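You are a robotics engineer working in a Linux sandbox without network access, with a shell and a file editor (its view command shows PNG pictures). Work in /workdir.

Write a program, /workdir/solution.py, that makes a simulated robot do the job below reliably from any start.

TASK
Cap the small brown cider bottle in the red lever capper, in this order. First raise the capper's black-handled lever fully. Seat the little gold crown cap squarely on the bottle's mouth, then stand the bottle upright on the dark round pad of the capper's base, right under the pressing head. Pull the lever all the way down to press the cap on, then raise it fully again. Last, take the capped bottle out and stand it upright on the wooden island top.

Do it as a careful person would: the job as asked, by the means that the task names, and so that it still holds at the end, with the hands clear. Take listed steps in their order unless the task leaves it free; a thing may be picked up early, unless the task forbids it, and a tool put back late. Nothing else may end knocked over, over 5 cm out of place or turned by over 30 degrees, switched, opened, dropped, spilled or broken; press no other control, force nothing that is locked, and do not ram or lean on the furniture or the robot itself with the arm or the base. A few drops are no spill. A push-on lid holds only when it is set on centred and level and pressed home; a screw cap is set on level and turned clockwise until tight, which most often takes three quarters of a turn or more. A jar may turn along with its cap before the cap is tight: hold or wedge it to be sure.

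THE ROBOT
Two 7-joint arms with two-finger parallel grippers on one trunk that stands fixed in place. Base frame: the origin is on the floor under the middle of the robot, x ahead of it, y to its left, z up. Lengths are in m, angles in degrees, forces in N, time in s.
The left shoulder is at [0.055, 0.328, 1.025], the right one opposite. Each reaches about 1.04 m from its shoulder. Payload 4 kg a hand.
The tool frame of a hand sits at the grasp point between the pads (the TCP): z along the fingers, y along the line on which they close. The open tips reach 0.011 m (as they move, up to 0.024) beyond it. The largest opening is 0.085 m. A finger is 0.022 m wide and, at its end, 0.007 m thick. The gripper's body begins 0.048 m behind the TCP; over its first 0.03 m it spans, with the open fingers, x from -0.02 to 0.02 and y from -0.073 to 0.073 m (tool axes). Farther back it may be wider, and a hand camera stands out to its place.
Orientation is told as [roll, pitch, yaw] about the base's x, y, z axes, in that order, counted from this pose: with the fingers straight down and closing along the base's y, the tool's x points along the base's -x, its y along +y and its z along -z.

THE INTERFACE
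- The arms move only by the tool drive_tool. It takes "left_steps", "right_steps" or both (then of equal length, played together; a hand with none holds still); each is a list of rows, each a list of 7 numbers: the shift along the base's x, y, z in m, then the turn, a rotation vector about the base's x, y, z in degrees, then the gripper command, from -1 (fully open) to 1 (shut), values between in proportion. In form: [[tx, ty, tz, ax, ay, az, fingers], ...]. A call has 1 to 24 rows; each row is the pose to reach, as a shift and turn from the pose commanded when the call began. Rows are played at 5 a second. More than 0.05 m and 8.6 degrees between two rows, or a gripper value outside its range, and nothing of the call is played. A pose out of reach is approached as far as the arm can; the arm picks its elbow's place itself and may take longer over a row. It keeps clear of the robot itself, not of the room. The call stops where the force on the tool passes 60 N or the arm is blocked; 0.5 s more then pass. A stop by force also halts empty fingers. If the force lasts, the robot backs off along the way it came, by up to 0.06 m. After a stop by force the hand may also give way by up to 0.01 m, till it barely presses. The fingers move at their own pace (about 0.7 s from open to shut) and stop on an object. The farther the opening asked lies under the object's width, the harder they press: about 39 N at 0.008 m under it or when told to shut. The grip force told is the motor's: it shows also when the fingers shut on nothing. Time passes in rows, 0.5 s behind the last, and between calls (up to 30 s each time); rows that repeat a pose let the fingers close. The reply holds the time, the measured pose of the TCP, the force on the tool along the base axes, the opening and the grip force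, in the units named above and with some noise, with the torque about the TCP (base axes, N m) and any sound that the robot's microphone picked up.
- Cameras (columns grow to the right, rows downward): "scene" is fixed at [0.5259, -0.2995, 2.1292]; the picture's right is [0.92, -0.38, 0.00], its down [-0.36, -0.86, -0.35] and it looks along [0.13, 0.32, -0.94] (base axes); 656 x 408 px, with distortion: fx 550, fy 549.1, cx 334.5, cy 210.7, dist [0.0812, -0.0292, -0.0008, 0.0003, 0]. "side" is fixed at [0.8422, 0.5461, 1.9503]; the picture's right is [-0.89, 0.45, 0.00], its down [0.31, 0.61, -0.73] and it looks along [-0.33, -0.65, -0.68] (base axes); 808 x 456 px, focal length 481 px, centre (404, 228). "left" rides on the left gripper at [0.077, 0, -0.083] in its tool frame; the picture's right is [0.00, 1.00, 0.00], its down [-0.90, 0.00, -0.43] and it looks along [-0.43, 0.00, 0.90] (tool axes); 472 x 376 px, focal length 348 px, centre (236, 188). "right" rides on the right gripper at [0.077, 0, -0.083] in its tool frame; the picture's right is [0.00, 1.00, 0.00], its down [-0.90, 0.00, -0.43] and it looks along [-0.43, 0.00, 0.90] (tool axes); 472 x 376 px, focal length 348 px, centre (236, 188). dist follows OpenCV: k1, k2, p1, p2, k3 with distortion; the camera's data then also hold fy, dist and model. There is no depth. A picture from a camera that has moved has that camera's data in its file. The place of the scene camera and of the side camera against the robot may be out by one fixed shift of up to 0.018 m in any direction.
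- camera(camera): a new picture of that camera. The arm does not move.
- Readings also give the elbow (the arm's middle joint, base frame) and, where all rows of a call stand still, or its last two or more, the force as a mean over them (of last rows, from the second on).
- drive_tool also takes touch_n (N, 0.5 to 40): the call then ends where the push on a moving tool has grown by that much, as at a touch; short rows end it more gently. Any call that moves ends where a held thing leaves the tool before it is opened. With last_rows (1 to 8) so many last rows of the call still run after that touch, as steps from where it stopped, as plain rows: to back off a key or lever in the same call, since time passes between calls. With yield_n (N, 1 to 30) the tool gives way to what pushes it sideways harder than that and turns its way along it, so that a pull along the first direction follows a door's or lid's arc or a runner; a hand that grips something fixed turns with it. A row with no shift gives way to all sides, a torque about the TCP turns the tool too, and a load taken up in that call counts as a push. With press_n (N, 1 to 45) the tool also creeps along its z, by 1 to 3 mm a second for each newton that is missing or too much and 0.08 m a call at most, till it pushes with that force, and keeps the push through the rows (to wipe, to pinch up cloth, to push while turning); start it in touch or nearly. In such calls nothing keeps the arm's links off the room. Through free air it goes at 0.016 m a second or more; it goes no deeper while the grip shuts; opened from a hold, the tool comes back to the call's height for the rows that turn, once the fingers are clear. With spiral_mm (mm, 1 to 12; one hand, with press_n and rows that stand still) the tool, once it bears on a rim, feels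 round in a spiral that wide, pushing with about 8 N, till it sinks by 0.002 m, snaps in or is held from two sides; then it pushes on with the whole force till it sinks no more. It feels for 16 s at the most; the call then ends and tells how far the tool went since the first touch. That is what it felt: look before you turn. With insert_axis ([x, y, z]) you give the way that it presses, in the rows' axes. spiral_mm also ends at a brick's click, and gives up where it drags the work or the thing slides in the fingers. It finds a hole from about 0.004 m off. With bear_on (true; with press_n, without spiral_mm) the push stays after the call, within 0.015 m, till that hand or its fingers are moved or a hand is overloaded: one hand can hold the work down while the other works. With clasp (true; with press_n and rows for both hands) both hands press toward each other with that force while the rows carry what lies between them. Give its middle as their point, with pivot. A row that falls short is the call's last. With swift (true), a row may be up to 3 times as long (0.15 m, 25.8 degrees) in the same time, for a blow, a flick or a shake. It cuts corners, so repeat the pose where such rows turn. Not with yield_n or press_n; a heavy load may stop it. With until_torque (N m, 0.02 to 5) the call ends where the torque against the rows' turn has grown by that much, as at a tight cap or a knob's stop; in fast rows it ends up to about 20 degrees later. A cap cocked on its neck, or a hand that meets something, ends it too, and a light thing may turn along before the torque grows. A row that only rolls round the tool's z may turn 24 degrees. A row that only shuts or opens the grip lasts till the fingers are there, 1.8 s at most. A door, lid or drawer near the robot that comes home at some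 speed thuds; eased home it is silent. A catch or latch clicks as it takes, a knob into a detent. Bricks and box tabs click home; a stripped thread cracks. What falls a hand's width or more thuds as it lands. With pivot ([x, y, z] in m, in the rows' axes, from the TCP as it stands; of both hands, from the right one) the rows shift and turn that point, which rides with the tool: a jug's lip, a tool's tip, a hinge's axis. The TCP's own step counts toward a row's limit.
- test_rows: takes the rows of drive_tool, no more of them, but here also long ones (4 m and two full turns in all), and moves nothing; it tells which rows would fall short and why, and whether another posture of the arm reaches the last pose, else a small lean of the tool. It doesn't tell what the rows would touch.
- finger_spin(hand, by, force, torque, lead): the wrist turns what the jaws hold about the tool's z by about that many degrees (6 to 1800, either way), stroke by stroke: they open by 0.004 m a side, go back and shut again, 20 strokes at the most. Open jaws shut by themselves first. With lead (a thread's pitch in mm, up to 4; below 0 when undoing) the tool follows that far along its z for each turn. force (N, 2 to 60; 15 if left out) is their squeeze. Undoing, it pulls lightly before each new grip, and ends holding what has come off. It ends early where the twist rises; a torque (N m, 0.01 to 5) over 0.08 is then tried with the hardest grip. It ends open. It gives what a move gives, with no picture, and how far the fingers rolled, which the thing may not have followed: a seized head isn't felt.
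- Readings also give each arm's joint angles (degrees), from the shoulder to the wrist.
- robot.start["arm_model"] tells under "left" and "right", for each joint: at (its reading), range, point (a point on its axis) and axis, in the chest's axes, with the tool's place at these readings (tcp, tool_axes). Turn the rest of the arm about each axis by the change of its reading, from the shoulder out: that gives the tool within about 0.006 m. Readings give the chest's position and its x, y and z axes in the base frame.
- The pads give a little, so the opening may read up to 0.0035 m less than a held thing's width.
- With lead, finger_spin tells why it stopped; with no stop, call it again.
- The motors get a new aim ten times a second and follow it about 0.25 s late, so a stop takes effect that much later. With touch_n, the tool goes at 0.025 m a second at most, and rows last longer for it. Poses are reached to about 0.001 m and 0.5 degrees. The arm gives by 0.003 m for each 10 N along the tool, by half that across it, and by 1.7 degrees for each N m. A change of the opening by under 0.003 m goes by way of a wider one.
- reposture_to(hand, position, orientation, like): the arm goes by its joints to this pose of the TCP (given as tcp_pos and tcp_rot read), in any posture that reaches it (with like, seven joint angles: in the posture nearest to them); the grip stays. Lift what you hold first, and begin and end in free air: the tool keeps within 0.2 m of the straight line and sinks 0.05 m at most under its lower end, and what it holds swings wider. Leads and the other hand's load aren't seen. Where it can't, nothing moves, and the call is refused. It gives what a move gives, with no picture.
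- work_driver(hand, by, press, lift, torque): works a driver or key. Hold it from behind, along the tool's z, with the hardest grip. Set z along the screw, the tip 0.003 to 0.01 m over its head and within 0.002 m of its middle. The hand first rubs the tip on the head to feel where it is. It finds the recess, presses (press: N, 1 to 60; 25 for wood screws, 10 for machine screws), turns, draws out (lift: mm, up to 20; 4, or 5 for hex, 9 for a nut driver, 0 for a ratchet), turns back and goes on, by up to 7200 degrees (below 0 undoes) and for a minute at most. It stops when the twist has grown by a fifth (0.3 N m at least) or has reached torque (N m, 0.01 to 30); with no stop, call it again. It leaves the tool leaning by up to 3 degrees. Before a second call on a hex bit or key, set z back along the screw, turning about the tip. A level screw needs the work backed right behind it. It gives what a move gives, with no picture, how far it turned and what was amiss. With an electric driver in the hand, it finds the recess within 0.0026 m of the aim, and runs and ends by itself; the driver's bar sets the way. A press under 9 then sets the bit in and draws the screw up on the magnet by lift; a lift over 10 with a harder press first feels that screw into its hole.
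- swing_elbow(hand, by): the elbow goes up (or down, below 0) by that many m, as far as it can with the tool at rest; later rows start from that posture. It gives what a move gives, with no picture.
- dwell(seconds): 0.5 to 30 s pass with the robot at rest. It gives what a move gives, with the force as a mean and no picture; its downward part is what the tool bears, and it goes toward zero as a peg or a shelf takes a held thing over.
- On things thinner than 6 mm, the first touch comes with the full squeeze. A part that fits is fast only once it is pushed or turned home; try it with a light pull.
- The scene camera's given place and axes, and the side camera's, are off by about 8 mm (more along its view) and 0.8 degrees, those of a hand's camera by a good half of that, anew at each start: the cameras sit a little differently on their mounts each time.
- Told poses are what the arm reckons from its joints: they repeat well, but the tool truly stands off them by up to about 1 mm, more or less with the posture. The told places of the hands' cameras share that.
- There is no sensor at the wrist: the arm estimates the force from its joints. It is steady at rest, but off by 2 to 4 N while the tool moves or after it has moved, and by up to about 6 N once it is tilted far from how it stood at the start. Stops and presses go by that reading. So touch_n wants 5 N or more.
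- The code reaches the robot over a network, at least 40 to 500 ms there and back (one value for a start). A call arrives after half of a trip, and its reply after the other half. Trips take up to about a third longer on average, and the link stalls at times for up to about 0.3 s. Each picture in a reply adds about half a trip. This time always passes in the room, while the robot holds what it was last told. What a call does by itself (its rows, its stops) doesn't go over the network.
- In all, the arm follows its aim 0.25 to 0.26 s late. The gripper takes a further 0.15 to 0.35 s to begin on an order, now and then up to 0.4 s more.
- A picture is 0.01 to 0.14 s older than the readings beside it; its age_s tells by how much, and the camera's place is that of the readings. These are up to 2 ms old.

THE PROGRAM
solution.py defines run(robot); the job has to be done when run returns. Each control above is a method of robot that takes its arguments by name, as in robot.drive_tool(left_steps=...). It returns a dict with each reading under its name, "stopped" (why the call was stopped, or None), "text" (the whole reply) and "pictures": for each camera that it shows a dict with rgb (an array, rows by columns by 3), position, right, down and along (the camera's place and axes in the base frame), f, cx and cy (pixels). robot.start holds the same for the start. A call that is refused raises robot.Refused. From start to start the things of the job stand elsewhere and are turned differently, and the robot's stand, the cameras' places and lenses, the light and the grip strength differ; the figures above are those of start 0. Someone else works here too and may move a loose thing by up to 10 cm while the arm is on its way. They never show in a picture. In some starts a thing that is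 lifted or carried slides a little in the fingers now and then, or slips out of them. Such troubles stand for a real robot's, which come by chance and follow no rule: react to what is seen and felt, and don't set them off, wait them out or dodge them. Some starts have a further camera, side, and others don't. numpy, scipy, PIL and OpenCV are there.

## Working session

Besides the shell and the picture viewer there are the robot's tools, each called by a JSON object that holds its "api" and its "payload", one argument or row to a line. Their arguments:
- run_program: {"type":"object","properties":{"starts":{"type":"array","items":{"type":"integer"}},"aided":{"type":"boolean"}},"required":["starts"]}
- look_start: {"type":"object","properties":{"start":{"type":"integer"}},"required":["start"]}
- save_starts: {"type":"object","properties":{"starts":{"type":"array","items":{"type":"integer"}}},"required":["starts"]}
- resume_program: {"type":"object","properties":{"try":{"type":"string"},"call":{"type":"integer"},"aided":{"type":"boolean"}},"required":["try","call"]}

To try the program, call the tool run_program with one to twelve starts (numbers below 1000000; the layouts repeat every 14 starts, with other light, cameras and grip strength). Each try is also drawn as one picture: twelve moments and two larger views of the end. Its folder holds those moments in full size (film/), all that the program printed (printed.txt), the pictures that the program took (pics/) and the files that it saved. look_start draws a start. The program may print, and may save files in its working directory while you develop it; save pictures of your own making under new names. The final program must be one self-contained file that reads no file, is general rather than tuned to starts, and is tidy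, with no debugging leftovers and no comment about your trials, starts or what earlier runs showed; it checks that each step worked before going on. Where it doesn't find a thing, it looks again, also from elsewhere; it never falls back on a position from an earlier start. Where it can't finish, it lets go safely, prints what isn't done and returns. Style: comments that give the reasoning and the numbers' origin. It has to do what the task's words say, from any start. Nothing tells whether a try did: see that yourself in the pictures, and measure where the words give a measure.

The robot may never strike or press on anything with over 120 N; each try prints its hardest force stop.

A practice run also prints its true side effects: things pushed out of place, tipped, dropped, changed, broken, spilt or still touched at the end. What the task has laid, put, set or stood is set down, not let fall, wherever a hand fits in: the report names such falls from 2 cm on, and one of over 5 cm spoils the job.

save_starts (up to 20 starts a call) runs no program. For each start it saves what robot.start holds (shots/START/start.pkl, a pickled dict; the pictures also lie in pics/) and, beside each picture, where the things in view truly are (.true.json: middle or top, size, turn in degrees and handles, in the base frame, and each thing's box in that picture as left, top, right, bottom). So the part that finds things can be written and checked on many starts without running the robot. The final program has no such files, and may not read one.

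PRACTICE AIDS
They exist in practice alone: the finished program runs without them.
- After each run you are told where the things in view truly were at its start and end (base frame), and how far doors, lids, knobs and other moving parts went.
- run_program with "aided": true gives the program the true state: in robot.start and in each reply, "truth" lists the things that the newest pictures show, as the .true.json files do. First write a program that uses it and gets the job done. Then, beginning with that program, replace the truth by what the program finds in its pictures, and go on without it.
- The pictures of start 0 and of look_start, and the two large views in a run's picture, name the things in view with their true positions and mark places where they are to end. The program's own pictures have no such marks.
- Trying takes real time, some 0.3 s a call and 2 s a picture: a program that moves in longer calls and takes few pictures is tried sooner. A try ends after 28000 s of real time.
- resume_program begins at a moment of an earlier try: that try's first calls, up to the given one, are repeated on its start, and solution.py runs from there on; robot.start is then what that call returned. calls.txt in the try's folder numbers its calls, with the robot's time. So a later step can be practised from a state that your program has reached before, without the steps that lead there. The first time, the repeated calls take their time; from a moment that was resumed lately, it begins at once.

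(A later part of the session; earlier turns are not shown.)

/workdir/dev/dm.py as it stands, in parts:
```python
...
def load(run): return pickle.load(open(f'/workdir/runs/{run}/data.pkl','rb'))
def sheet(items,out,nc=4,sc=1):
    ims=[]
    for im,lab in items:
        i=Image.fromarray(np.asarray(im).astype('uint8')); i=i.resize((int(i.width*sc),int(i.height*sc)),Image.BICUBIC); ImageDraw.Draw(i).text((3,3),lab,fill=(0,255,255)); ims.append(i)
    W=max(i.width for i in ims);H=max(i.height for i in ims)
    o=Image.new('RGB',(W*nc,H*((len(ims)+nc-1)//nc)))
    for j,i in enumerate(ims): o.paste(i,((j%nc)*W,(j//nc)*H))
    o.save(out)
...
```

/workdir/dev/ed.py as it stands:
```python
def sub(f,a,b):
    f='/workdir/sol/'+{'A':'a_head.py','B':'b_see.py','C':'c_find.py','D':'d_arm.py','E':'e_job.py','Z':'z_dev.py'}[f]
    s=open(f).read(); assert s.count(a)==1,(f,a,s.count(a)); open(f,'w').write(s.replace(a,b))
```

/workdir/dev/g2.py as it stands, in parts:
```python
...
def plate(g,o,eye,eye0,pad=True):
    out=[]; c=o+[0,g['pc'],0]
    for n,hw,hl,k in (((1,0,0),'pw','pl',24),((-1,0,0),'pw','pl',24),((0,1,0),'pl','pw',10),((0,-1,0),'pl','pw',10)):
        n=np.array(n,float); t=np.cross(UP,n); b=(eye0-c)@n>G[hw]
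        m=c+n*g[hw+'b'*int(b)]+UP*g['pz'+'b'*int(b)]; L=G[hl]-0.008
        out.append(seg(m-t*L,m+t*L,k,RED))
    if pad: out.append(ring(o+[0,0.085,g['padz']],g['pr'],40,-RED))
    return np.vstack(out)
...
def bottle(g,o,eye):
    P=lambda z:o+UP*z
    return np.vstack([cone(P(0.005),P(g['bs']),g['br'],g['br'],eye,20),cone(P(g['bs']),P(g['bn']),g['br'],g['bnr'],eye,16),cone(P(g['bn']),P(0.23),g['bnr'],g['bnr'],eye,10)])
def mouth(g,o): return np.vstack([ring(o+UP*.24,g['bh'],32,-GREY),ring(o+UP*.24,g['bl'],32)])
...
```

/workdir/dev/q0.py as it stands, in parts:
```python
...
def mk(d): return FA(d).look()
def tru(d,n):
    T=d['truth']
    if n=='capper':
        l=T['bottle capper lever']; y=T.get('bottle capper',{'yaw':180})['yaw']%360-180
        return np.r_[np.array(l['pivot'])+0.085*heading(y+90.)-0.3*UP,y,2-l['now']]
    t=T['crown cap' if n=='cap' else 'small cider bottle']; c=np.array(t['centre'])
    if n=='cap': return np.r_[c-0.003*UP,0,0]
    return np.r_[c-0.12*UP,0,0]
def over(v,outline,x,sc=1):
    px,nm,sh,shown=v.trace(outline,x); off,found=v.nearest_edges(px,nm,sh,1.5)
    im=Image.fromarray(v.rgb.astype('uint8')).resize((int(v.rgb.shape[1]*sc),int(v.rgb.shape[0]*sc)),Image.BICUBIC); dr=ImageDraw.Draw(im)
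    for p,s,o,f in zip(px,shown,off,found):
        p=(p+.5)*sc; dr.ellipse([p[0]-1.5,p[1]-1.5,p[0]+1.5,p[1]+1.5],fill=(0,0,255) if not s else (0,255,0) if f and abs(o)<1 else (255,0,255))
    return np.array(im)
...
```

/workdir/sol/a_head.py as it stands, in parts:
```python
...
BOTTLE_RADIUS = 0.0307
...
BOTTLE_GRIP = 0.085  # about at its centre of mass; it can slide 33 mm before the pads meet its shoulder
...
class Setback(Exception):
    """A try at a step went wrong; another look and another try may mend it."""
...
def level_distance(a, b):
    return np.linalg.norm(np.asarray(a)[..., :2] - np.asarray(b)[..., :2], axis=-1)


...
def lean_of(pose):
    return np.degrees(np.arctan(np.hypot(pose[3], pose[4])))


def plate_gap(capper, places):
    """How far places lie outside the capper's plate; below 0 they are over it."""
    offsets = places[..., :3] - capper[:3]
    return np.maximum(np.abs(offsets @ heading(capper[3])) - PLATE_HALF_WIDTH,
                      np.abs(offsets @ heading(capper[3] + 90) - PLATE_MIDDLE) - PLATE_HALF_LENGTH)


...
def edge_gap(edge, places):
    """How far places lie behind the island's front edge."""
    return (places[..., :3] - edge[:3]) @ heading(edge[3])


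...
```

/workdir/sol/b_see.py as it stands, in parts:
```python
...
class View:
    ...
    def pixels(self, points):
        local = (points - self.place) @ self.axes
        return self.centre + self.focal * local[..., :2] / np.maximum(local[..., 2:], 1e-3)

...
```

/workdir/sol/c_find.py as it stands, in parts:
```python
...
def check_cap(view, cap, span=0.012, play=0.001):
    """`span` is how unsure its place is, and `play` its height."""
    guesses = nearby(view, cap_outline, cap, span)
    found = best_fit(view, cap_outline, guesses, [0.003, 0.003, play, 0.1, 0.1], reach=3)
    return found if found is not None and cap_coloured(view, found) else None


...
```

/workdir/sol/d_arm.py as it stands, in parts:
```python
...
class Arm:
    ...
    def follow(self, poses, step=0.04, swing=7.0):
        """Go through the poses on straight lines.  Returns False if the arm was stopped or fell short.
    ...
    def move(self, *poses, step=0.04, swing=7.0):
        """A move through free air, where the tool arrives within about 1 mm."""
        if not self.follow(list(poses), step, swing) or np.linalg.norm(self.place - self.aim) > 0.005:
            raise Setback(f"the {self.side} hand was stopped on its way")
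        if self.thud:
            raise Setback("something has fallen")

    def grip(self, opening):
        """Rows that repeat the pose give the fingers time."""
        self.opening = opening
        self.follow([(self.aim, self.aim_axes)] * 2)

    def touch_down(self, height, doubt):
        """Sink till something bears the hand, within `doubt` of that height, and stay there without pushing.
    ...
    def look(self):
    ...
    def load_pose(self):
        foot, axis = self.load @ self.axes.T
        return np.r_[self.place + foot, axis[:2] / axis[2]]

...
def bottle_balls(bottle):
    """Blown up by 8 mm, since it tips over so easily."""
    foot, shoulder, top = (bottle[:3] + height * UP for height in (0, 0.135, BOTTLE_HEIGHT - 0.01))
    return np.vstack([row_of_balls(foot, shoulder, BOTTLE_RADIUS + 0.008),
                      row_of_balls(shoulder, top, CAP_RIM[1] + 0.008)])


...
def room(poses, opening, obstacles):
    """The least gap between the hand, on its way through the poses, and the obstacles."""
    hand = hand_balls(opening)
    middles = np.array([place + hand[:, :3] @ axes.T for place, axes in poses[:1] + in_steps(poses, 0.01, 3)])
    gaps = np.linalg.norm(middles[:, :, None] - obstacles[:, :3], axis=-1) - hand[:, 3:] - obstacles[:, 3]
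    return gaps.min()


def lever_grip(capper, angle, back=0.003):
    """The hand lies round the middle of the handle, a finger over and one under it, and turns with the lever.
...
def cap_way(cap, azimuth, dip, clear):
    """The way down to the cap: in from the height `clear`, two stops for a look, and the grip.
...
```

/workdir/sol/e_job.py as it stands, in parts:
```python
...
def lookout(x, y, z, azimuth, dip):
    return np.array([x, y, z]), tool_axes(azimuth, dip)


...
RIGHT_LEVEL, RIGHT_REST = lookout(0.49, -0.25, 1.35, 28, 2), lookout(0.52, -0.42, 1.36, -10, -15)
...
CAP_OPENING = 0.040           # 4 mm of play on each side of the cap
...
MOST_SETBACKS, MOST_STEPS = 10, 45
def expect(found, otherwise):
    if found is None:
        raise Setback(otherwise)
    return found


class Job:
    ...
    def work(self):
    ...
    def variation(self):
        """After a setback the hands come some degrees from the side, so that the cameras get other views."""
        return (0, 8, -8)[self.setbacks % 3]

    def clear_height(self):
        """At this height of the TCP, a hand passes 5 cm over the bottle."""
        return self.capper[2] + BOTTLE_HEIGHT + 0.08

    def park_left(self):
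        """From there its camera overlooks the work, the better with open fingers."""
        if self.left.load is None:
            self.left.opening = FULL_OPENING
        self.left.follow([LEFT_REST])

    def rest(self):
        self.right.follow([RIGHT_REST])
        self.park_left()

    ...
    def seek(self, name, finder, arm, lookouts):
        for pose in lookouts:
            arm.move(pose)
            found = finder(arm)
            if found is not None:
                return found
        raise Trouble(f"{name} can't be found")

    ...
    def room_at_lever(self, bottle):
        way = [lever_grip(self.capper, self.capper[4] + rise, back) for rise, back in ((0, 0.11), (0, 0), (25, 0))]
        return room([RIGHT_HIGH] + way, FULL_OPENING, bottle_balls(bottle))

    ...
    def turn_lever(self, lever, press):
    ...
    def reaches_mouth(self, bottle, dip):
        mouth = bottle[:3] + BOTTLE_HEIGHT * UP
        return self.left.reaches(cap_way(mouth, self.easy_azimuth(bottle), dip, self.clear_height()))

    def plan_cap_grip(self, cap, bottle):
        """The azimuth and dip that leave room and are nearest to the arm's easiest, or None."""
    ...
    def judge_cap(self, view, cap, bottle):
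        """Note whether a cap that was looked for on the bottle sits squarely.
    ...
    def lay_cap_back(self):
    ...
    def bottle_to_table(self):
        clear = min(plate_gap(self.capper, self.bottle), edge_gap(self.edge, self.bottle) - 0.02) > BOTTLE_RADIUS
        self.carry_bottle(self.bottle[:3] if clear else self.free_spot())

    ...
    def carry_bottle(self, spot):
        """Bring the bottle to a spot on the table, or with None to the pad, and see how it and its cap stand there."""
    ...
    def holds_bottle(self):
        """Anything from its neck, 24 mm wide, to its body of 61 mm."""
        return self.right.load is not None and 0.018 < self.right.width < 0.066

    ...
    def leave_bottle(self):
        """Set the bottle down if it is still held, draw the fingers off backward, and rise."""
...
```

```bash
cd /workdir/dev; python - <<'EOF'
from ed import sub
sub('E','''def lookout(x, y, z, azimuth, dip):
''','''def lookout(x, y, z, azimuth, dip):
    """A pose of the tool, by its place and the way that the fingers point."""
''')
sub('E','''# a bottle on it, so the straight ways between them are free.
''','''# a bottle on it, so the straight ways between them are free.  The slanted views
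# take in the whole work; the steep ones are near enough to show the small cap.
''')
sub('E','''MOST_SETBACKS, MOST_STEPS = 10, 45
''','''MOST_SETBACKS, MOST_STEPS = 10, 45  # the job itself has six steps; a setback costs up to four more
''')
sub('E','''        self.cap_grip = None     # the azimuth and dip with which it was picked up, and where it lay
''','''        self.cap_home = None     # where it lay on the table, and the azimuth from which it was taken there
        self.cap_dip = None      # the fingers' dip at which the held cap is level
''')
sub('E','''    def work(self):
''','''    def work(self):
        """A step that fails leaves its hand clear.  Then everything is looked for anew."""
''')
sub('E','''    def seek(self, name, finder, arm, lookouts):
''','''    def seek(self, name, finder, arm, lookouts):
        """Look from one place after another till the finder sees the thing."""
''')
sub('E','''        # The two arms' reckonings differ by up to 5 mm, so the hand that works at the capper measures it if it can.
''','''        # The two arms' reckonings differ by up to 5 mm, so the hand that works at the capper measures it.
''')
sub('E','''            self.carry_bottle(self.free_spot(lambda spot: self.room_at_lever(spot) > 0.01))
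''','''            self.make_room("the lever", lambda spot: self.room_at_lever(spot) > 0.01)
''')
sub('E','''    def room_at_lever(self, bottle):
''','''    def room_at_lever(self, bottle):
        """After the first 25 degrees of the swing, the hand is higher than the bottle."""
''')
sub('E','''        """Take the handle, press the cap on if asked, raise the lever, let go and see how high it stands."""
        arm, before = self.right, 0.09 + self.variation() / 400
        self.lever_seen = False
        try:
            arm.move(lever_grip(self.capper, self.capper[4], before))
''','''        """Take the handle, press the cap on if asked, raise the lever, let go and see how high it stands.

        The hand first stops about 9 cm short, where its camera sees the whole handle.
        """
        arm, short = self.right, 0.09 + self.variation() / 400
        self.lever_seen = False
        try:
            arm.move(lever_grip(self.capper, self.capper[4], short))
''')
sub('E','''    def turn_lever(self, lever, press):
        arm = self.right
''','''    def turn_lever(self, lever, press):
        """The fingers cage the handle and follow its arc.  At the handle, a degree is 4.4 mm."""
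        arm = self.right
''')
sub('E','''                # The head meets the cap when the lever is about level.  Aiming on to the
                # lower stop leaves the arm 3 cm short, which is a push of about 25 N: as much
                # as it gives without calling itself blocked.  The last rows hold that for 1 s.
''','''                # The head meets the cap when the lever is about level.  Aiming on to the lower
                # stop leaves the arm 3 cm short and pushing with about 27 N, which the lever
                # makes 80 N on the cap.  The last rows hold that for a second.
''')
sub('E','''                # On a bottle without a cap, the hand would have come down to -6 degrees.
''','''                # The cap holds the hand at about -2 degrees; 6 mm lower, a bare mouth holds it at -6.
''')
sub('E','''    def reaches_mouth(self, bottle, dip):
''','''    def reaches_mouth(self, bottle, dip):
''')
sub('E','''        """The azimuth and dip that leave room and are nearest to the arm's easiest, or None."""
''','''        """The azimuth and dip that leave room and are nearest to the arm's easiest, or None.

        A slanted hand keeps the cap in its camera's sight, and the wrist low enough to reach the mouth.
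        """
''')
sub('E','''            self.carry_bottle(self.free_spot(lambda spot: self.plan_cap_grip(cap, spot) is not None))
''','''            self.make_room("the cap", lambda spot: self.plan_cap_grip(cap, spot) is not None)
''')
sub('E','''            if level_distance(seen, cap) > 0.003:
''','''            if level_distance(seen, cap) > 0.003:  # of the 4 mm of play
''')
sub('E','''            self.cap_grip = (*plan, seen)
''','''            self.cap_dip = plan[1]
            if not on_bottle:
                self.cap_home = seen, plan[0]
''')
sub('E','''        arm, dip = self.left, self.cap_grip[1]
        if not self.reaches_mouth(self.bottle, dip):
            self.carry_bottle(self.free_spot(lambda spot: self.reaches_mouth(spot, dip)))
''','''        """Bring the cap level over the mouth, sink till the mouth bears it, let go and see how it sits."""
        arm, dip = self.left, self.cap_dip
        if not self.reaches_mouth(self.bottle, dip):
            self.make_room("the bottle's mouth", lambda spot: self.reaches_mouth(spot, dip))
''')
sub('E','''            self.judge_cap(view, expect(check_cap(view, cap, play=0), "the cap did not stay on the mouth"), self.bottle)
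''','''            cap = expect(check_cap(view, cap, play=0), "the cap did not stay on the mouth")
            self.judge_cap(view, cap, self.bottle)
''')
sub('E','''        azimuth, dip, cap = self.cap_grip
        way = cap_way(cap, azimuth, dip, self.clear_height())
        if room(way, CAP_OPENING, bottle_balls(self.bottle)) > 0 and self.left.follow(way[:-1]):
            try:
                self.left.touch_down(way[-1][0][2], 0.005)
                self.left.grip(CAP_OPENING)
                self.left.load = None
            finally:
                self.left.follow(way[2::-1])
''','''        arm, way = self.left, cap_way(*self.cap_home, self.cap_dip, self.clear_height())
        if room(way, CAP_OPENING, bottle_balls(self.bottle)) < 0:
            raise Setback("the bottle stands too near to where the cap lay")
        arm.move(way[0])
        try:
            arm.move(*way[1:-1])
            arm.touch_down(way[-1][0][2], 0.008)
            arm.grip(CAP_OPENING)
            arm.load = None
        finally:
            arm.follow(way[2::-1])
''')
sub('E','''    def bottle_to_table(self):
        clear = min(plate_gap(self.capper, self.bottle), edge_gap(self.edge, self.bottle) - 0.02) > BOTTLE_RADIUS
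        self.carry_bottle(self.bottle[:3] if clear else self.free_spot())

    def free_spot(self, suits=lambda spot: True):
        """A bare spot well behind the front edge and off the plate, near where the bottle first stood."""
''','''    def bottle_to_table(self):
        """If it already stands off the plate and 2 cm behind the edge, it only needs a look."""
        clear = min(plate_gap(self.capper, self.bottle), edge_gap(self.edge, self.bottle) - 0.02) > BOTTLE_RADIUS
        self.carry_bottle(self.bottle[:3] if clear else self.free_spot())

    def make_room(self, name, suits):
        print(f"The bottle has to move, so that the hand can get at {name}.")
        self.carry_bottle(self.free_spot(suits))

    def free_spot(self, suits=lambda spot: True):
        """A bare spot near where the bottle first stood, with at least 3 cm from its foot to the edge and the plate."""
''')
sub('E','''        """Bring the bottle to a spot on the table, or with None to the pad, and see how it and its cap stand there."""
''','''        """Bring the bottle to a spot on the table, or with None to the pad, and see how it stands there."""
''')
sub('E','''        """A look at the whole bottle.  Its place is good to 7 mm only, so that counts only if it has clearly moved."""
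''','''        """A look at the bottle and its cap.  The place is good to 7 mm, so it counts only after a clear move."""
''')
sub('E','''        """It goes slowly and upright, for the cap lies loose on it.  By the column, the way leads through the front."""
''','''        """It goes slowly and upright, for the cap lies loose on it.

        The pad is entered and left through a point 5 cm before it, which keeps the
        hand off the column.  The bottle is looked at in the fingers every 10 cm.
        """
''')
sub('E','''        """One leg of the way.  If the bottle has slid down in the fingers, the hand then rises by as much."""
''','''        """One leg of the way.  If the bottle has slid down by 5 mm or more, the hand then rises by as much."""
''')
sub('E','''        if arm.width < 0.054:
''','''        if arm.width < 0.054:  # 7 mm under the body's width: twice what the pads give
''')
sub('E','''        """Set the bottle down if it is still held, draw the fingers off backward, and rise."""
''','''        """Set the bottle down if it is still held, and go back along `bottle_way` to its first stop."""
''')
sub('E','''        if job.left.load is not None:
            job.lay_cap_back()
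    job.rest()
''','''    try:
        if job.left.load is not None:
            job.lay_cap_back()
        job.rest()
    except (Setback, robot.Refused) as reason:
        print(f"The hands stay where they are: {reason}.")
''')
EOF
cd ..; ./build.sh final; awk 'length>120{print FILENAME": "FNR": "length}' sol/[a-e]_*.py; grep -n "cap_grip\b" sol/e_job.py dev/faults.py | head; cat dev/faults.py
```

```text
1393 solution.py
sol/e_job.py:267:    def plan_cap_grip(self, cap, bottle):
sol/e_job.py:289:        plan = self.plan_cap_grip(cap, self.bottle)
sol/e_job.py:292:            self.make_room("the cap", lambda spot: self.plan_cap_grip(cap, spot) is not None)


# ---- fault injection (development only)
_LAY = {(599,-27):0,(564,-13):1,(555,19):2,(619,15):3,(621,-78):4,(577,-102):5,(605,65):6,(644,12):7,(564,-35):8,(552,-3):9,(630,-107):10,(548,-30):11,(590,53):12,(612,-103):13}
_F = dict(n=None, done=False)
def _fire(n):
    if _F['n'] == n and not _F['done']:
        _F['done'] = True; print('FAULT', n); _log('FAULT', n); return True
    return False
def _wrap(cls, name, before=None, after=None):
    f = getattr(cls, name)
    def g(self, *a, **k):
        if before: before(self, *a, **k)
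        r = f(self, *a, **k)
        if after: after(self, *a, **k)
        return r
    g.__name__ = name; setattr(cls, name, g)
def _td(self, h, d):
    if self.side == 'left' and self.load is not None:
        if _fire('off6'): self.shift(np.array([0.004, 0.0045, 0]))
        if _fire('off10'): self.shift(np.array([-0.003, -0.0095, 0]))
    if self.side == 'right' and _J[0].at_pad(self.load_pose()) and _fire('pad8'): self.shift(np.array([-0.005, 0.006, 0]))
_wrap(Arm, 'touch_down', _td)
def _drop(arm, w):
    o = arm.opening; arm.grip(w); arm.grip(o)
def _wc(self):
    if _fire('drop_low'): _drop(self.left, 0.04)
    if self.left.aim[2] > 1.1 and _fire('drop_high'): _drop(self.left, 0.04)
_wrap(Job, 'watch_cap', _wc)
def _pc(self):
    if _fire('bottle_before'): self.bottle = self.bottle + [0.03, -0.06, 0, 0, 0]
_wrap(Job, 'put_cap', _pc)
def _bp(self):
    if _fire('bottle_after'): self.bottle = self.bottle + [0.04, 0.05, 0, 0, 0]
    if _fire('capper'): self.capper = self.capper + [0.02, 0.025, 0, 0, 0]
_wrap(Job, 'bottle_to_pad', _bp)
def _rl(self):
    if _fire('bare'): self.capped = True
_wrap(Job, 'raise_lever', None, _rl)
def _bb(self, foot, azimuth, step=0.015):
    a = self.right
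    if step > 0.01 and level_distance(a.load_pose(), self.bottle) > 0.05 and plate_gap(self.capper, a.load_pose()) > 0.035:
        if _fire('tilt'):
            p = (a.aim, a.aim_axes); a.follow([(a.aim + 0.01 * UP, turn(np.radians(-22) * a.aim_axes[:, 1]) @ a.aim_axes)]); a.move(p)
        if _fire('release'): _drop(a, 0.066)
_wrap(Job, 'bring_bottle', _bb)
_cm = check_mouth
def check_mouth(view, bottle): return None if _F['n'] == 'giveup' else _cm(view, bottle)
_run2 = run
def run(robot):
    c = [t for t in robot.start['truth'] if t['name'] == 'crown cap'][0]['centre']
    lay = min(_LAY, key=lambda k: np.hypot(k[0] - 1e3 * c[0], k[1] - 1e3 * c[1]))
    _F['n'] = FAULTS.get(_LAY[lay]); _run2(robot)
```

```bash
cd /workdir/dev; python - <<'EOF'
from ed import sub
sub('E','''        """The ground is felt for over 25 mm, as the bottle may have slid since the last look."""
        arm = self.right
        arm.touch_down(arm.place[2] + ground - arm.load_pose()[2], 0.025)
''','''        """The ground is felt for, since the bottle may have slid not at all, or 25 mm more than was last seen."""
        arm = self.right
        slid = abs(arm.place[2] - arm.load_pose()[2] - BOTTLE_GRIP)
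        arm.touch_down(ground + BOTTLE_GRIP + slid / 2, 0.025 + slid / 2)
''')
sub('E','''                if self.setbacks > MOST_SETBACKS:
''','''                if self.setbacks > MOST_SETBACKS or self.holds_bottle():
''')
sub('E','''        if job.left.load is not None:
            job.lay_cap_back()
        job.rest()
''','''        job.let_go()
''')
sub('E','''    def rest(self):
        self.right.follow([RIGHT_REST])
        self.park_left()
''','''    def rest(self):
        self.right.follow([RIGHT_REST])
        self.park_left()

    def let_go(self):
        """Set down whatever is still held, and take the hands away."""
        if self.holds_bottle():
            self.leave_bottle()
        if self.left.load is not None:
            self.lay_cap_back()
        self.rest()
''')
EOF
cd ..; cat > /tmp/f.py <<'EOF'
FAULTS={0:'giveup',1:'off10',2:'release',3:'bare',4:'drop_low',5:'bottle_after',6:'pad8',7:'drop_high'}
EOF
cat dev/faults.py >> /tmp/f.py; ./build.sh /tmp/f.py; tail -22 sol/e_job.py
```

```text
1520 solution.py
            self.stand_bottle_nearby()
        arm.load = None
        if arm.opening < FULL_OPENING:
            arm.grip(FULL_OPENING)
        back = -heading(azimuth_of(arm.aim_axes[:, 2]))
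        distance = min(0.07, 0.07 - (arm.aim - self.bottle[:3]) @ back)
        if distance > 0.005:
            arm.shift(distance * back, step=0.02)
        rise = self.bottle[2] + 0.34 - arm.aim[2]
        arm.shift(rise * (UP + 0.375 * back))


def run(robot):
    job = Job(robot)
    try:
        job.work()
    except (Setback, Trouble, robot.Refused) as reason:
        print(f"Stopped: {reason}.  Not done: {', '.join(job.left_undone())}.")
    try:
        job.let_go()
    except (Setback, robot.Refused) as reason:
        print(f"The hands stay where they are: {reason}.")
```

{"api": "run_program", "payload": {
  "starts": [252,253,254,255,256,257,258,259],
  "aided": true
}}

```text
start 252: the program ran to its end; ended at 308 s after 200 calls; force stops 0; side effects: none; picture: runs/022_start252/film.png
truly, at the start (base frame, m): bottle capper lever middle [0.77, -0.033, 1.13], turned to 10.0 degrees (shut -88.0, open 10.0); crown cap middle [0.599, -0.027, 0.863], turned -116.0 degrees; small cider bottle mouth top [0.606, 0.166, 1.1], turned 10.0 degrees; small cider bottle middle [0.606, 0.166, 0.98], turned 10.0 degrees; bottle capper bottle stand top [0.77, -0.11, 0.88], turned -180.0 degrees; bottling island top [0.6, 0.0, 0.86], turned 90.0 degrees
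truly, at the end (base frame, m): bottle capper lever middle [0.77, -0.188, 1.325], turned to -88.0 degrees (shut -88.0, open 10.0); crown cap middle [0.597, -0.026, 0.863], turned -117.0 degrees; small cider bottle mouth top [0.606, 0.166, 1.1], turned 10.0 degrees; small cider bottle middle [0.606, 0.166, 0.98], turned 10.0 degrees; bottle capper bottle stand top [0.77, -0.11, 0.88], turned -180.0 degrees; bottling island top [0.6, 0.0, 0.86], turned 90.0 degrees
truly, parts that move: bottle capper lever turns from -88 (shut) to 10 (open) degrees: 10 at the start, -88 to 10 on the way, -88 at the end; cider vat tap turns from 0 (shut) to 60 (open) degrees: 0 at the start, 0 to 0 on the way, 0 at the end; bottling island middle top drawer slides from 0 (shut) to 190 (open) mm: 0 at the start, 0 to 0 on the way, 0 at the end; cider vat lid turns from 0 (shut) to 100 (open) degrees: -0 at the start, -0 to -0 on the way, -0 at the end; bottling island right top drawer slides from 0 (shut) to 190 (open) mm: -0 at the start, -0 to -0 on the way, -0 at the end; bottling island middle middle drawer slides from 0 (shut) to 190 (open) mm: 0 at the start, 0 to 0 on the way, 0 at the end
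Looking again: the bottle's mouth is not where it was.
Looking again: the bottle's mouth is not where it was.
Looking again: the bottle's mouth is not where it was.
Looking again: the bottle's mouth is not where it was.
Looking again: the bottle's mouth is not where it was.
Looking again: the bottle's mouth is not where it was.
Looking again: the bottle's mouth is not where it was.
Looking again: the bottle's mouth is not where it was.
Looking again: the bottle's mouth is not where it was.
Looking again: the bottle's mouth is not where it was.
Stopped: the bottle's mouth is not where it was.  Not done: seating the cap, pressing the cap on, standing the capped bottle on the island.

start 253: the program ran to its end; ended at 241 s after 197 calls; force stops 0; side effects: none; picture: runs/022_start253/film.png
truly, at the start (base frame, m): bottle capper lever middle [0.765, -0.033, 1.13], turned to 10.0 degrees (shut -88.0, open 10.0); crown cap middle [0.564, -0.013, 0.863], turned 150.0 degrees; small cider bottle mouth top [0.587, 0.242, 1.1], turned 86.0 degrees; small cider bottle middle [0.587, 0.242, 0.98], turned 86.0 degrees; bottle capper bottle stand top [0.765, -0.11, 0.88], turned -180.0 degrees; bottling island top [0.6, 0.0, 0.86], turned 90.0 degrees
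truly, at the end (base frame, m): bottle capper lever middle [0.765, -0.188, 1.325], turned to -88.0 degrees (shut -88.0, open 10.0); crown cap middle [0.605, 0.243, 1.103], turned 170.0 degrees; small cider bottle mouth top [0.606, 0.242, 1.1], turned 85.0 degrees; small cider bottle middle [0.606, 0.242, 0.98], turned 85.0 degrees; bottle capper bottle stand top [0.765, -0.11, 0.88], turned -180.0 degrees; bottling island top [0.6, 0.0, 0.86], turned 90.0 degrees
truly, parts that move: bottle capper lever turns from -88 (shut) to 10 (open) degrees: 10 at the start, -88 to 10 on the way, -88 at the end; cider vat tap turns from 0 (shut) to 60 (open) degrees: 0 at the start, 0 to 0 on the way, 0 at the end; bottling island middle top drawer slides from 0 (shut) to 190 (open) mm: 0 at the start, 0 to 0 on the way, 0 at the end; cider vat lid turns from 0 (shut) to 100 (open) degrees: -0 at the start, -0 to -0 on the way, -0 at the end; bottling island right top drawer slides from 0 (shut) to 190 (open) mm: -0 at the start, -0 to -0 on the way, -0 at the end; bottling island middle middle drawer slides from 0 (shut) to 190 (open) mm: 0 at the start, 0 to 0 on the way, 0 at the end; bottling island left top drawer slides from 0 (shut) to 190 (open) mm: 0 at the start, 0 to 0 on the way, 0 at the end
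FAULT off10

start 254: the program ran to its end; ended at 245 s after 170 calls; force stops 0; side effects: crown cap tipped; crown cap on the floor; crown cap was dropped, not set down; picture: runs/022_start254/film.png
truly, at the start (base frame, m): bottle capper lever middle [0.73, -0.067, 1.13], turned to 10.0 degrees (shut -88.0, open 10.0); crown cap middle [0.555, 0.019, 0.863], turned 104.0 degrees; small cider bottle mouth top [0.572, 0.194, 1.1], turned 91.0 degrees; small cider bottle middle [0.572, 0.194, 0.98], turned 91.0 degrees; bottle capper bottle stand top [0.73, -0.144, 0.88], turned -180.0 degrees; bottling island top [0.6, 0.0, 0.86], turned 90.0 degrees
truly, at the end (base frame, m): bottle capper lever middle [0.73, -0.222, 1.325], turned to -88.0 degrees (shut -88.0, open 10.0); crown cap middle [0.584, 0.123, 0.015], turned -145.0 degrees; small cider bottle mouth top [0.607, 0.197, 1.1], turned 89.0 degrees; small cider bottle middle [0.607, 0.197, 0.98], turned 89.0 degrees; bottle capper bottle stand top [0.73, -0.144, 0.88], turned 180.0 degrees; bottling island top [0.6, 0.0, 0.86], turned 90.0 degrees
truly, parts that move: bottle capper lever turns from -88 (shut) to 10 (open) degrees: 10 at the start, -88 to 10 on the way, -88 at the end; cider vat tap turns from 0 (shut) to 60 (open) degrees: 0 at the start, 0 to 0 on the way, 0 at the end; bottling island middle top drawer slides from 0 (shut) to 190 (open) mm: 0 at the start, 0 to 0 on the way, 0 at the end; cider vat lid turns from 0 (shut) to 100 (open) degrees: -0 at the start, -0 to -0 on the way, -0 at the end; bottling island middle middle drawer slides from 0 (shut) to 190 (open) mm: 0 at the start, 0 to 0 on the way, 0 at the end; bottling island right top drawer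 slides from 0 (shut) to 190 (open) mm: -0 at the start, -0 to -0 on the way, -0 at the end
FAULT release
Stopped: the cap can't be found.  Not done: seating the cap, pressing the cap on, standing the capped bottle on the island.

start 255: the program ran to its end; ended at 239 s after 167 calls; force stops 0; side effects: none; picture: runs/022_start255/film.png
truly, at the start (base frame, m): bottle capper lever middle [0.802, -0.033, 1.13], turned to 10.0 degrees (shut -88.0, open 10.0); crown cap middle [0.619, 0.015, 0.863], turned -151.0 degrees; small cider bottle mouth top [0.578, 0.247, 1.1], turned -179.0 degrees; small cider bottle middle [0.578, 0.247, 0.98], turned -179.0 degrees; bottle capper bottle stand top [0.802, -0.11, 0.88], turned -180.0 degrees; bottling island top [0.6, 0.0, 0.86], turned 90.0 degrees
truly, at the end (base frame, m): bottle capper lever middle [0.802, -0.188, 1.325], turned to -88.0 degrees (shut -88.0, open 10.0); crown cap middle [0.606, 0.247, 1.103], turned -138.0 degrees; small cider bottle mouth top [0.607, 0.247, 1.1], turned -180.0 degrees; small cider bottle middle [0.607, 0.247, 0.98], turned -180.0 degrees; bottle capper bottle stand top [0.802, -0.11, 0.88], turned -180.0 degrees; bottling island top [0.6, 0.0, 0.86], turned 90.0 degrees
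truly, parts that move: bottle capper lever turns from -88 (shut) to 10 (open) degrees: 10 at the start, -88 to 10 on the way, -88 at the end; cider vat tap turns from 0 (shut) to 60 (open) degrees: 0 at the start, 0 to 0 on the way, 0 at the end; bottling island middle top drawer slides from 0 (shut) to 190 (open) mm: 0 at the start, 0 to 0 on the way, 0 at the end; cider vat lid turns from 0 (shut) to 100 (open) degrees: -0 at the start, -0 to -0 on the way, -0 at the end; bottling island middle middle drawer slides from 0 (shut) to 190 (open) mm: 0 at the start, 0 to 0 on the way, 0 at the end; bottling island right top drawer slides from 0 (shut) to 190 (open) mm: -0 at the start, -0 to -0 on the way, -0 at the end; bottling island left top drawer slides from 0 (shut) to 190 (open) mm: 0 at the start, 0 to 0 on the way, 0 at the end; cherry stoner stone drawer slides from 0 (shut) to 75 (open) mm: 0 at the start, 0 to 0 on the way, 0 at the end
FAULT bare

start 256: the program ran to its end; ended at 264 s after 192 calls; force stops 0; side effects: none; picture: runs/022_start256/film.png
truly, at the start (base frame, m): bottle capper lever middle [0.73, -0.085, 1.13], turned to 10.0 degrees (shut -88.0, open 10.0); crown cap middle [0.621, -0.078, 0.863], turned -90.0 degrees; small cider bottle mouth top [0.585, 0.186, 1.1], turned 32.0 degrees; small cider bottle middle [0.585, 0.186, 0.98], turned 32.0 degrees; bottle capper bottle stand top [0.73, -0.162, 0.88], turned -180.0 degrees; bottling island top [0.6, 0.0, 0.86], turned 90.0 degrees
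truly, at the end (base frame, m): bottle capper lever middle [0.73, -0.24, 1.325], turned to -88.0 degrees (shut -88.0, open 10.0); crown cap middle [0.606, 0.189, 1.103], turned -86.0 degrees; small cider bottle mouth top [0.607, 0.189, 1.1], turned 31.0 degrees; small cider bottle middle [0.607, 0.189, 0.98], turned 31.0 degrees; bottle capper bottle stand top [0.73, -0.162, 0.88], turned -180.0 degrees; bottling island top [0.6, 0.0, 0.86], turned 90.0 degrees
truly, parts that move: bottle capper lever turns from -88 (shut) to 10 (open) degrees: 10 at the start, -88 to 10 on the way, -88 at the end; cider vat tap turns from 0 (shut) to 60 (open) degrees: 0 at the start, 0 to 0 on the way, 0 at the end; bottling island middle top drawer slides from 0 (shut) to 190 (open) mm: 0 at the start, 0 to 0 on the way, 0 at the end; cider vat lid turns from 0 (shut) to 100 (open) degrees: -0 at the start, -0 to -0 on the way, -0 at the end; bottling island right top drawer slides from 0 (shut) to 190 (open) mm: -0 at the start, -0 to -0 on the way, -0 at the end; bottling island middle middle drawer slides from 0 (shut) to 190 (open) mm: 0 at the start, 0 to 0 on the way, 0 at the end
FAULT drop_low
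Looking again: the cap is not in the fingers.

start 257: the program ran to its end; ended at 229 s after 176 calls; force stops 0; side effects: none; picture: runs/022_start257/film.png
truly, at the start (base frame, m): bottle capper lever middle [0.818, -0.083, 1.13], turned to 10.0 degrees (shut -88.0, open 10.0); crown cap middle [0.577, -0.102, 0.863], turned -66.0 degrees; small cider bottle mouth top [0.589, 0.131, 1.1], turned -63.0 degrees; small cider bottle middle [0.589, 0.131, 0.98], turned -63.0 degrees; bottle capper bottle stand top [0.818, -0.16, 0.88], turned -180.0 degrees; bottling island top [0.6, -0.05, 0.86], turned 90.0 degrees
truly, at the end (base frame, m): bottle capper lever middle [0.818, -0.238, 1.325], turned to -88.0 degrees (shut -88.0, open 10.0); crown cap middle [0.606, 0.134, 1.103], turned -53.0 degrees; small cider bottle mouth top [0.606, 0.134, 1.1], turned -64.0 degrees; small cider bottle middle [0.606, 0.134, 0.98], turned -64.0 degrees; bottle capper bottle stand top [0.818, -0.16, 0.88], turned -180.0 degrees; bottling island top [0.6, -0.05, 0.86], turned 90.0 degrees
truly, parts that move: bottle capper lever turns from -88 (shut) to 10 (open) degrees: 10 at the start, -88 to 10 on the way, -88 at the end; cider vat tap turns from 0 (shut) to 60 (open) degrees: 0 at the start, 0 to 0 on the way, 0 at the end; bottling island middle top drawer slides from 0 (shut) to 190 (open) mm: 0 at the start, 0 to 0 on the way, 0 at the end; cider vat lid turns from 0 (shut) to 100 (open) degrees: -0 at the start, -0 to -0 on the way, -0 at the end; bottling island middle middle drawer slides from 0 (shut) to 190 (open) mm: 0 at the start, 0 to 0 on the way, 0 at the end; bottling island right top drawer slides from 0 (shut) to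 190 (open) mm: -0 at the start, -0 to -0 on the way, -0 at the end; cherry stoner stone drawer slides from 0 (shut) to 75 (open) mm: 0 at the start, 0 to 0 on the way, 0 at the end
FAULT bottle_after
Looking again: the bottle does not stand where it should.

start 258: the program ran to its end; ended at 253 s after 197 calls; force stops 0; side effects: none; picture: runs/022_start258/film.png
truly, at the start (base frame, m): bottle capper lever middle [0.73, -0.024, 1.13], turned to 10.0 degrees (shut -88.0, open 10.0); crown cap middle [0.605, 0.065, 0.863], turned 73.0 degrees; small cider bottle mouth top [0.65, 0.266, 1.1], turned 15.0 degrees; small cider bottle middle [0.65, 0.266, 0.98], turned 15.0 degrees; bottle capper bottle stand top [0.73, -0.101, 0.88], turned -180.0 degrees; bottling island top [0.6, 0.05, 0.86], turned 90.0 degrees
truly, at the end (base frame, m): bottle capper lever middle [0.73, -0.179, 1.325], turned to -88.0 degrees (shut -88.0, open 10.0); crown cap middle [0.609, 0.266, 1.103], turned 88.0 degrees; small cider bottle mouth top [0.609, 0.266, 1.1], turned 16.0 degrees; small cider bottle middle [0.609, 0.266, 0.98], turned 16.0 degrees; bottle capper bottle stand top [0.73, -0.101, 0.88], turned -180.0 degrees; bottling island top [0.6, 0.05, 0.86], turned 90.0 degrees
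truly, parts that move: bottle capper lever turns from -88 (shut) to 10 (open) degrees: 10 at the start, -88 to 10 on the way, -88 at the end; cider vat tap turns from 0 (shut) to 60 (open) degrees: 0 at the start, 0 to 0 on the way, 0 at the end; bottling island middle top drawer slides from 0 (shut) to 190 (open) mm: 0 at the start, 0 to 0 on the way, 0 at the end; cider vat lid turns from 0 (shut) to 100 (open) degrees: -0 at the start, -0 to -0 on the way, -0 at the end; bottling island middle middle drawer slides from 0 (shut) to 190 (open) mm: 0 at the start, 0 to 0 on the way, 0 at the end; bottling island right top drawer slides from 0 (shut) to 190 (open) mm: -0 at the start, -0 to -0 on the way, -0 at the end; cherry stoner stone drawer slides from 0 (shut) to 75 (open) mm: 0 at the start, 0 to 0 on the way, 0 at the end
FAULT pad8

start 259: the program ran to its end; ended at 126 s after 80 calls; force stops 0; side effects: crown cap on the floor; crown cap was dropped, not set down; picture: runs/022_start259/film.png
truly, at the start (base frame, m): bottle capper lever middle [0.862, 0.017, 1.13], turned to 10.0 degrees (shut -88.0, open 10.0); crown cap middle [0.644, 0.012, 0.863], turned 21.0 degrees; small cider bottle mouth top [0.645, 0.265, 1.1], turned -114.0 degrees; small cider bottle middle [0.645, 0.265, 0.98], turned -114.0 degrees; bottle capper bottle stand top [0.862, -0.06, 0.88], turned -180.0 degrees; bottling island top [0.65, 0.05, 0.86], turned 90.0 degrees
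truly, at the end (base frame, m): bottle capper lever middle [0.862, -0.138, 1.325], turned to -88.0 degrees (shut -88.0, open 10.0); crown cap middle [-0.112, -0.515, 0.003], turned -127.0 degrees; small cider bottle mouth top [0.645, 0.265, 1.1], turned -114.0 degrees; small cider bottle middle [0.645, 0.265, 0.98], turned -114.0 degrees; bottle capper bottle stand top [0.862, -0.06, 0.88], turned 180.0 degrees; bottling island top [0.65, 0.05, 0.86], turned 90.0 degrees
truly, parts that move: bottle capper lever turns from -88 (shut) to 10 (open) degrees: 10 at the start, -88 to 10 on the way, -88 at the end; cider vat tap turns from 0 (shut) to 60 (open) degrees: 0 at the start, 0 to 0 on the way, 0 at the end; bottling island middle top drawer slides from 0 (shut) to 190 (open) mm: 0 at the start, 0 to 0 on the way, 0 at the end; cider vat lid turns from 0 (shut) to 100 (open) degrees: -0 at the start, -0 to -0 on the way, -0 at the end; bottling island right top drawer slides from 0 (shut) to 190 (open) mm: -0 at the start, -0 to -0 on the way, -0 at the end; bottling island middle middle drawer slides from 0 (shut) to 190 (open) mm: 0 at the start, 0 to 0 on the way, 0 at the end
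FAULT drop_high
Looking again: the cap is not in the fingers.
Stopped: the cap can't be found.  Not done: seating the cap, pressing the cap on, standing the capped bottle on the island.
```

```bash
cd /workdir; awk '/FAULT/{f=1} f' runs/022_start254/log.txt | cut -c1-175 | head -48
```

```text
FAULT release
#79 t125 r _bb<g                            [0.5991 0.1117 0.9913] F [2.9, -0.3, -4.8] w 0.0663 J [59, 44, 20, 117, -12, -60, -10]
#80 t127 r _bb<g                            [0.599  0.1113 0.9912] F [4.6, -1.2, -5.2] w 0.0601 J [59, 44, 20, 117, -13, -60, -9]
#81 t129 r bring_bottle<g                   [0.6258 0.032  0.9912] F [0.9, 2.1, -5.4] w 0.0601 J [60, 44, 22, 120, -26, -59, -7]
#82 PIC 26 right bring_bottle<g TRUE b[628.  35. 860.] 0 c[ 616.   31. 1100.] 0
      fit bottle 0.97 [627.8, 33.0, 860.5] [0.1, -0.1] ERR [0.5, 0, 0] slide -45.2
#83 t132 r bring_bottle<g                   [0.6266 0.0321 1.0361] F [2.7, 0.1, -10.0] w 0.0601 J [61, 38, 24, 119, -27, -53, -2]
#84 PIC 27 left straighten_bottle<bring_bottle TRUE b[629.  34. 905.] 0 c[ 617.   31. 1145.] 0
      fit bottle 0.80 [629.7, 31.9, 896.0] [0.0, 0.1] ERR [0.2, 0, 0]
#85 t135 r bring_bottle<g                   [ 0.6539 -0.0478  1.0365] F [2.1, 1.0, -9.5] w 0.0601 J [63, 39, 30, 118, -41, -50, 2]
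#86 PIC 28 right bring_bottle<g TRUE b[656. -46. 905.] 0 c[ 644.  -46. 1145.] 0
      fit bottle 1.00 [656.1, -47.4, 905.8] [0.1, -0.1] ERR [0.8, 0, 0] slide -0.1
#87 t137 r bring_bottle<g                   [ 0.6817 -0.1266  1.0359] F [2.0, 0.9, -11.2] w 0.0601 J [62, 42, 34, 114, -55, -47, 9]
#88 PIC 29 right bring_bottle<g TRUE b[ 685. -126.  905.] 0 c[ 673. -123. 1145.] 0
      fit bottle 1.00 [683.6, -127.2, 905.2] [0.2, 0.0] ERR [0.2, 0, 0] slide -0.1
#89 PIC 30 left locate_capper<watch_capper TRUE b[ 684. -126.  905.] 0 c[ 672. -123. 1145.] 0
      fit plate 0.95 [731.0, -144.3, 860.3] [-0.1, 89.9] ERR [1.0, -0.3, 0.3]
#90 t140 r bring_bottle<g                   [ 0.7286 -0.1449  1.036 ] F [1.3, -0.4, -10.0] w 0.0597 J [56, 44, 34, 109, -50, -43, 8]
#91 PIC 31 right bring_bottle<g TRUE b[ 732. -144.  900.] 1 c[586. -60. 882.] 137
      fit bottle 0.93 [730.6, -145.0, 900.8] [0.2, -0.1] ERR [0.8, 0, 0] slide -4.6
#92 PIC 32 left straighten_bottle<put_bottle TRUE b[ 732. -144.  901.] 1 c[472.  81. 750.] 130
      fit bottle 0.79 [734.9, -147.6, 894.2] [-0.5, 0.0] ERR [-0.7, 0, 0]
#93 t142 r stand_bottle<put_bottle          [ 0.7284 -0.1448  1.0328] F [1.7, -0.9, -10.4] w 0.0597 J [56, 44, 34, 109, -50, -43, 7] heard=thud
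#94 t143 r stand_bottle<put_bottle          [ 0.728  -0.1448  1.0302] F [1.7, -0.9, -11.0] w 0.0597 J [56, 44, 34, 109, -50, -44, 7]
#95 t144 r stand_bottle<put_bottle          [ 0.7282 -0.1441  1.0272] F [3.3, 0.3, -11.6] w 0.0597 J [55, 45, 34, 109, -50, -44, 6]
#96 t145 r stand_bottle<put_bottle          [ 0.728  -0.145   1.0241] F [1.7, 0.9, -11.4] w 0.0597 J [55, 45, 34, 109, -49, -44, 6]
#97 t146 r stand_bottle<put_bottle          [ 0.7283 -0.1443  1.0214] F [2.0, 0.4, -10.4] w 0.0597 J [55, 45, 33, 109, -49, -44, 6]
#98 t147 r stand_bottle<put_bottle          [ 0.7288 -0.1446  1.0181] F [2.5, 0.2, -10.3] w 0.0597 J [55, 46, 33, 109, -49, -45, 5]
#99 t148 r stand_bottle<put_bottle          [ 0.7286 -0.1442  1.016 ] F [2.5, 0.8, -6.8] w 0.0597 J [55, 46, 33, 109, -49, -45, 5]
#100 t149 r stand_bottle<put_bottle          [ 0.728  -0.1447  1.0159] F [2.5, 0.6, -1.0] w 0.0597 J [55, 46, 33, 109, -49, -45, 5]
#101 t150 r stand_bottle<put_bottle          [ 0.7282 -0.1444  1.0159] F [3.7, 1.2, -5.7] w 0.0597 J [55, 46, 33, 109, -49, -45, 5]
#102 t151 r stand_bottle<put_bottle          [ 0.7283 -0.1445  1.0161] F [3.5, 1.3, -4.4] w 0.0851 J [55, 46, 33, 109, -49, -45, 5]
#103 t153 r put_bottle<carry_bottle          [ 0.6612 -0.1318  0.9657] F [0.6, 1.2, -4.9] w 0.0851 J [61, 50, 30, 118, -53, -55, -2]
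#104 PIC 33 right look_at_bottle<put_bottle TRUE b[ 732. -144.  880.] 0 c[584. 123.  12.] 90
      fit bottle 1.00 [732.9, -145.6, 879.6] [0.0, 0.0] ERR [0.9, -1.6, -0.4]
      fit pad_rim 0.96 [729.5, -145.5, 860.3] [-0.2, 89.9] ERR [-0.5, -1.5, 0.3]
#105 t156 r leave_bottle<carry_bottle        [ 0.5679 -0.1154  1.2202] F [2.2, 1.1, -6.1] w 0.0851 J [83, 12, 36, 114, -83, -55, 55]
#106 PIC 34 right inspect_bottle<carry_bottle TRUE b[ 732. -144.  880.] 0 c[584. 123.  12.] 90
      fit bottle 1.00 [735.0, -145.6, 877.0] [0.0, 0.0] ERR [3.0, -1.6, -3.0]
      fit cap 0.60 [730.1, -144.7, 1116.9] [6.9, -1.3] ERR [146.1, -267.7, 1104.9]
#107 t158 l park_left<free_spot              [0.4703 0.4493 1.3799] F [0.0, -0.5, -0.8] w 0.0851 J [-1, 13, 75, 68, -79, 117, 83]
#108 t159 l free_spot<bottle_to_table        [0.4703 0.4493 1.3799] F [0.0, -0.4, -0.5] w 0.0851 J [-1, 13, 75, 68, -79, 117, 83]
#109 PIC 35 left finder<free_spot TRUE b[ 732. -144.  880.] 0 c[584. 123.  12.] 90
#110 t160 l park_left<carry_bottle           [0.4703 0.4493 1.3799] F [0.1, -0.6, -0.5] w 0.0851 J [-1, 13, 75, 68, -79, 117, 83]
#111 t161 r carry_bottle<bottle_to_table     [ 0.576  -0.1172  1.2191] F [0.8, -0.4, -5.4] w 0.0851 J [82, 12, 37, 114, -82, -54, 54]
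#112 PIC 36 right inspect_bottle<carry_bottle TRUE b[ 732. -144.  880.] 0 c[584. 123.  12.] 90
      fit bottle 1.00 [734.9, -146.0, 876.8] [0.0, 0.0] ERR [2.9, -2.0, -3.2]
      fit cap 0.56 REJECTED [730.8, -145.1, 1116.4] [7.2, -0.5] ERR [146.8, -268.1, 1104.4]
```

```bash
cd /workdir/dev; cat > q16.py <<'EOF'
from q0 import *
P=[];N=[]
for run in sorted(os.path.basename(p) for a in ('016','017','018','019','021','022') for p in glob.glob(f'/workdir/runs/{a}*')):
    try: D=load(run)
    except Exception as e: continue
    for k,d in enumerate(D):
        if d['tag'].startswith(('inspect_bottle','put_cap')):
            for n,s,r,t,l in d['fits']:
                if n!='cap' or r is None: continue
                b=tru(d,'bottle'); c=tru(d,'cap'); on=abs(c[2]-b[2]-.24)<0.008
                (P if on else N).append((round(s,2),d['tag'][:4],run,k,round(float(lean_of(r)),1),round(float(level_distance(b,c))*1e3)))
for t in ('insp','put_'):
    print(t,len([p for p in P if p[1]==t]),sorted(p for p in P if p[1]==t)[:7])
print('neg',sorted(N)[::-1])
EOF
python q16.py; python -c "
from q0 import *
D=load('022_start254'); d=D[34]; v=mk(d); r=d['fits'][1][2]; im=over(v,cap_outline,r,4); p=(v.pixels(r[:3])*4).astype(int)
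d2=D[19]; v2=mk(d2); r2=d2['fits'][1][2]; im2=over(v2,cap_outline,r2,4); p2=(v2.pixels(r2[:3])*4).astype(int)
sheet([(im[p[1]-200:p[1]+200,p[0]-200:p[0]+200],'bare'),(im2[p2[1]-200:p2[1]+200,p2[0]-200:p2[0]+200],'capped')],'/tmp/s.png',2)"
```

```text
insp 228 [(np.float64(0.79), 'insp', '018_start227', 52, 0.8, 0), (np.float64(0.79), 'insp', '019_start227', 29, 1.5, 0), (np.float64(0.81), 'insp', '018_start219', 25, 2.0, 0), (np.float64(0.81), 'insp', '018_start227', 19, 1.1, 1), (np.float64(0.81), 'insp', '022_start255', 53, 1.5, 1), (np.float64(0.83), 'insp', '017_start212', 54, 0.4, 1), (np.float64(0.83), 'insp', '017_start212', 55, 0.6, 1)]
put_ 55 [(np.float64(0.71), 'put_', '017_start205', 18, 3.9, 0), (np.float64(0.71), 'put_', '019_start224', 66, 3.0, 1), (np.float64(0.71), 'put_', '019_start233', 18, 2.2, 0), (np.float64(0.73), 'put_', '017_start216', 25, 0.3, 1), (np.float64(0.75), 'put_', '018_start221', 18, 1.4, 0), (np.float64(0.75), 'put_', '019_start225', 24, 0.4, 0), (np.float64(0.75), 'put_', '021_start244', 18, 3.0, 0)]
neg [(np.float64(0.65), 'insp', '019_start229', 50, 8.1, 121), (np.float64(0.62), 'insp', '019_start229', 57, 7.9, 121), (np.float64(0.6), 'insp', '022_start254', 49, 6.5, 77), (np.float64(0.6), 'insp', '022_start254', 34, 7.0, 305), (np.float64(0.6), 'insp', '019_start229', 67, 7.0, 202), (np.float64(0.58), 'insp', '019_start229', 36, 6.9, 294), (np.float64(0.56), 'insp', '022_start254', 36, 7.1, 305), (np.float64(0.56), 'insp', '019_start229', 34, 8.5, 294), (np.float64(0.54), 'insp', '019_start231', 10, 9.0, 253), (np.float64(0.52), 'insp', '022_start255', 10, 7.8, 236), (np.float64(0.48), 'insp', '016_start203', 41, 7.5, 42)]
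```

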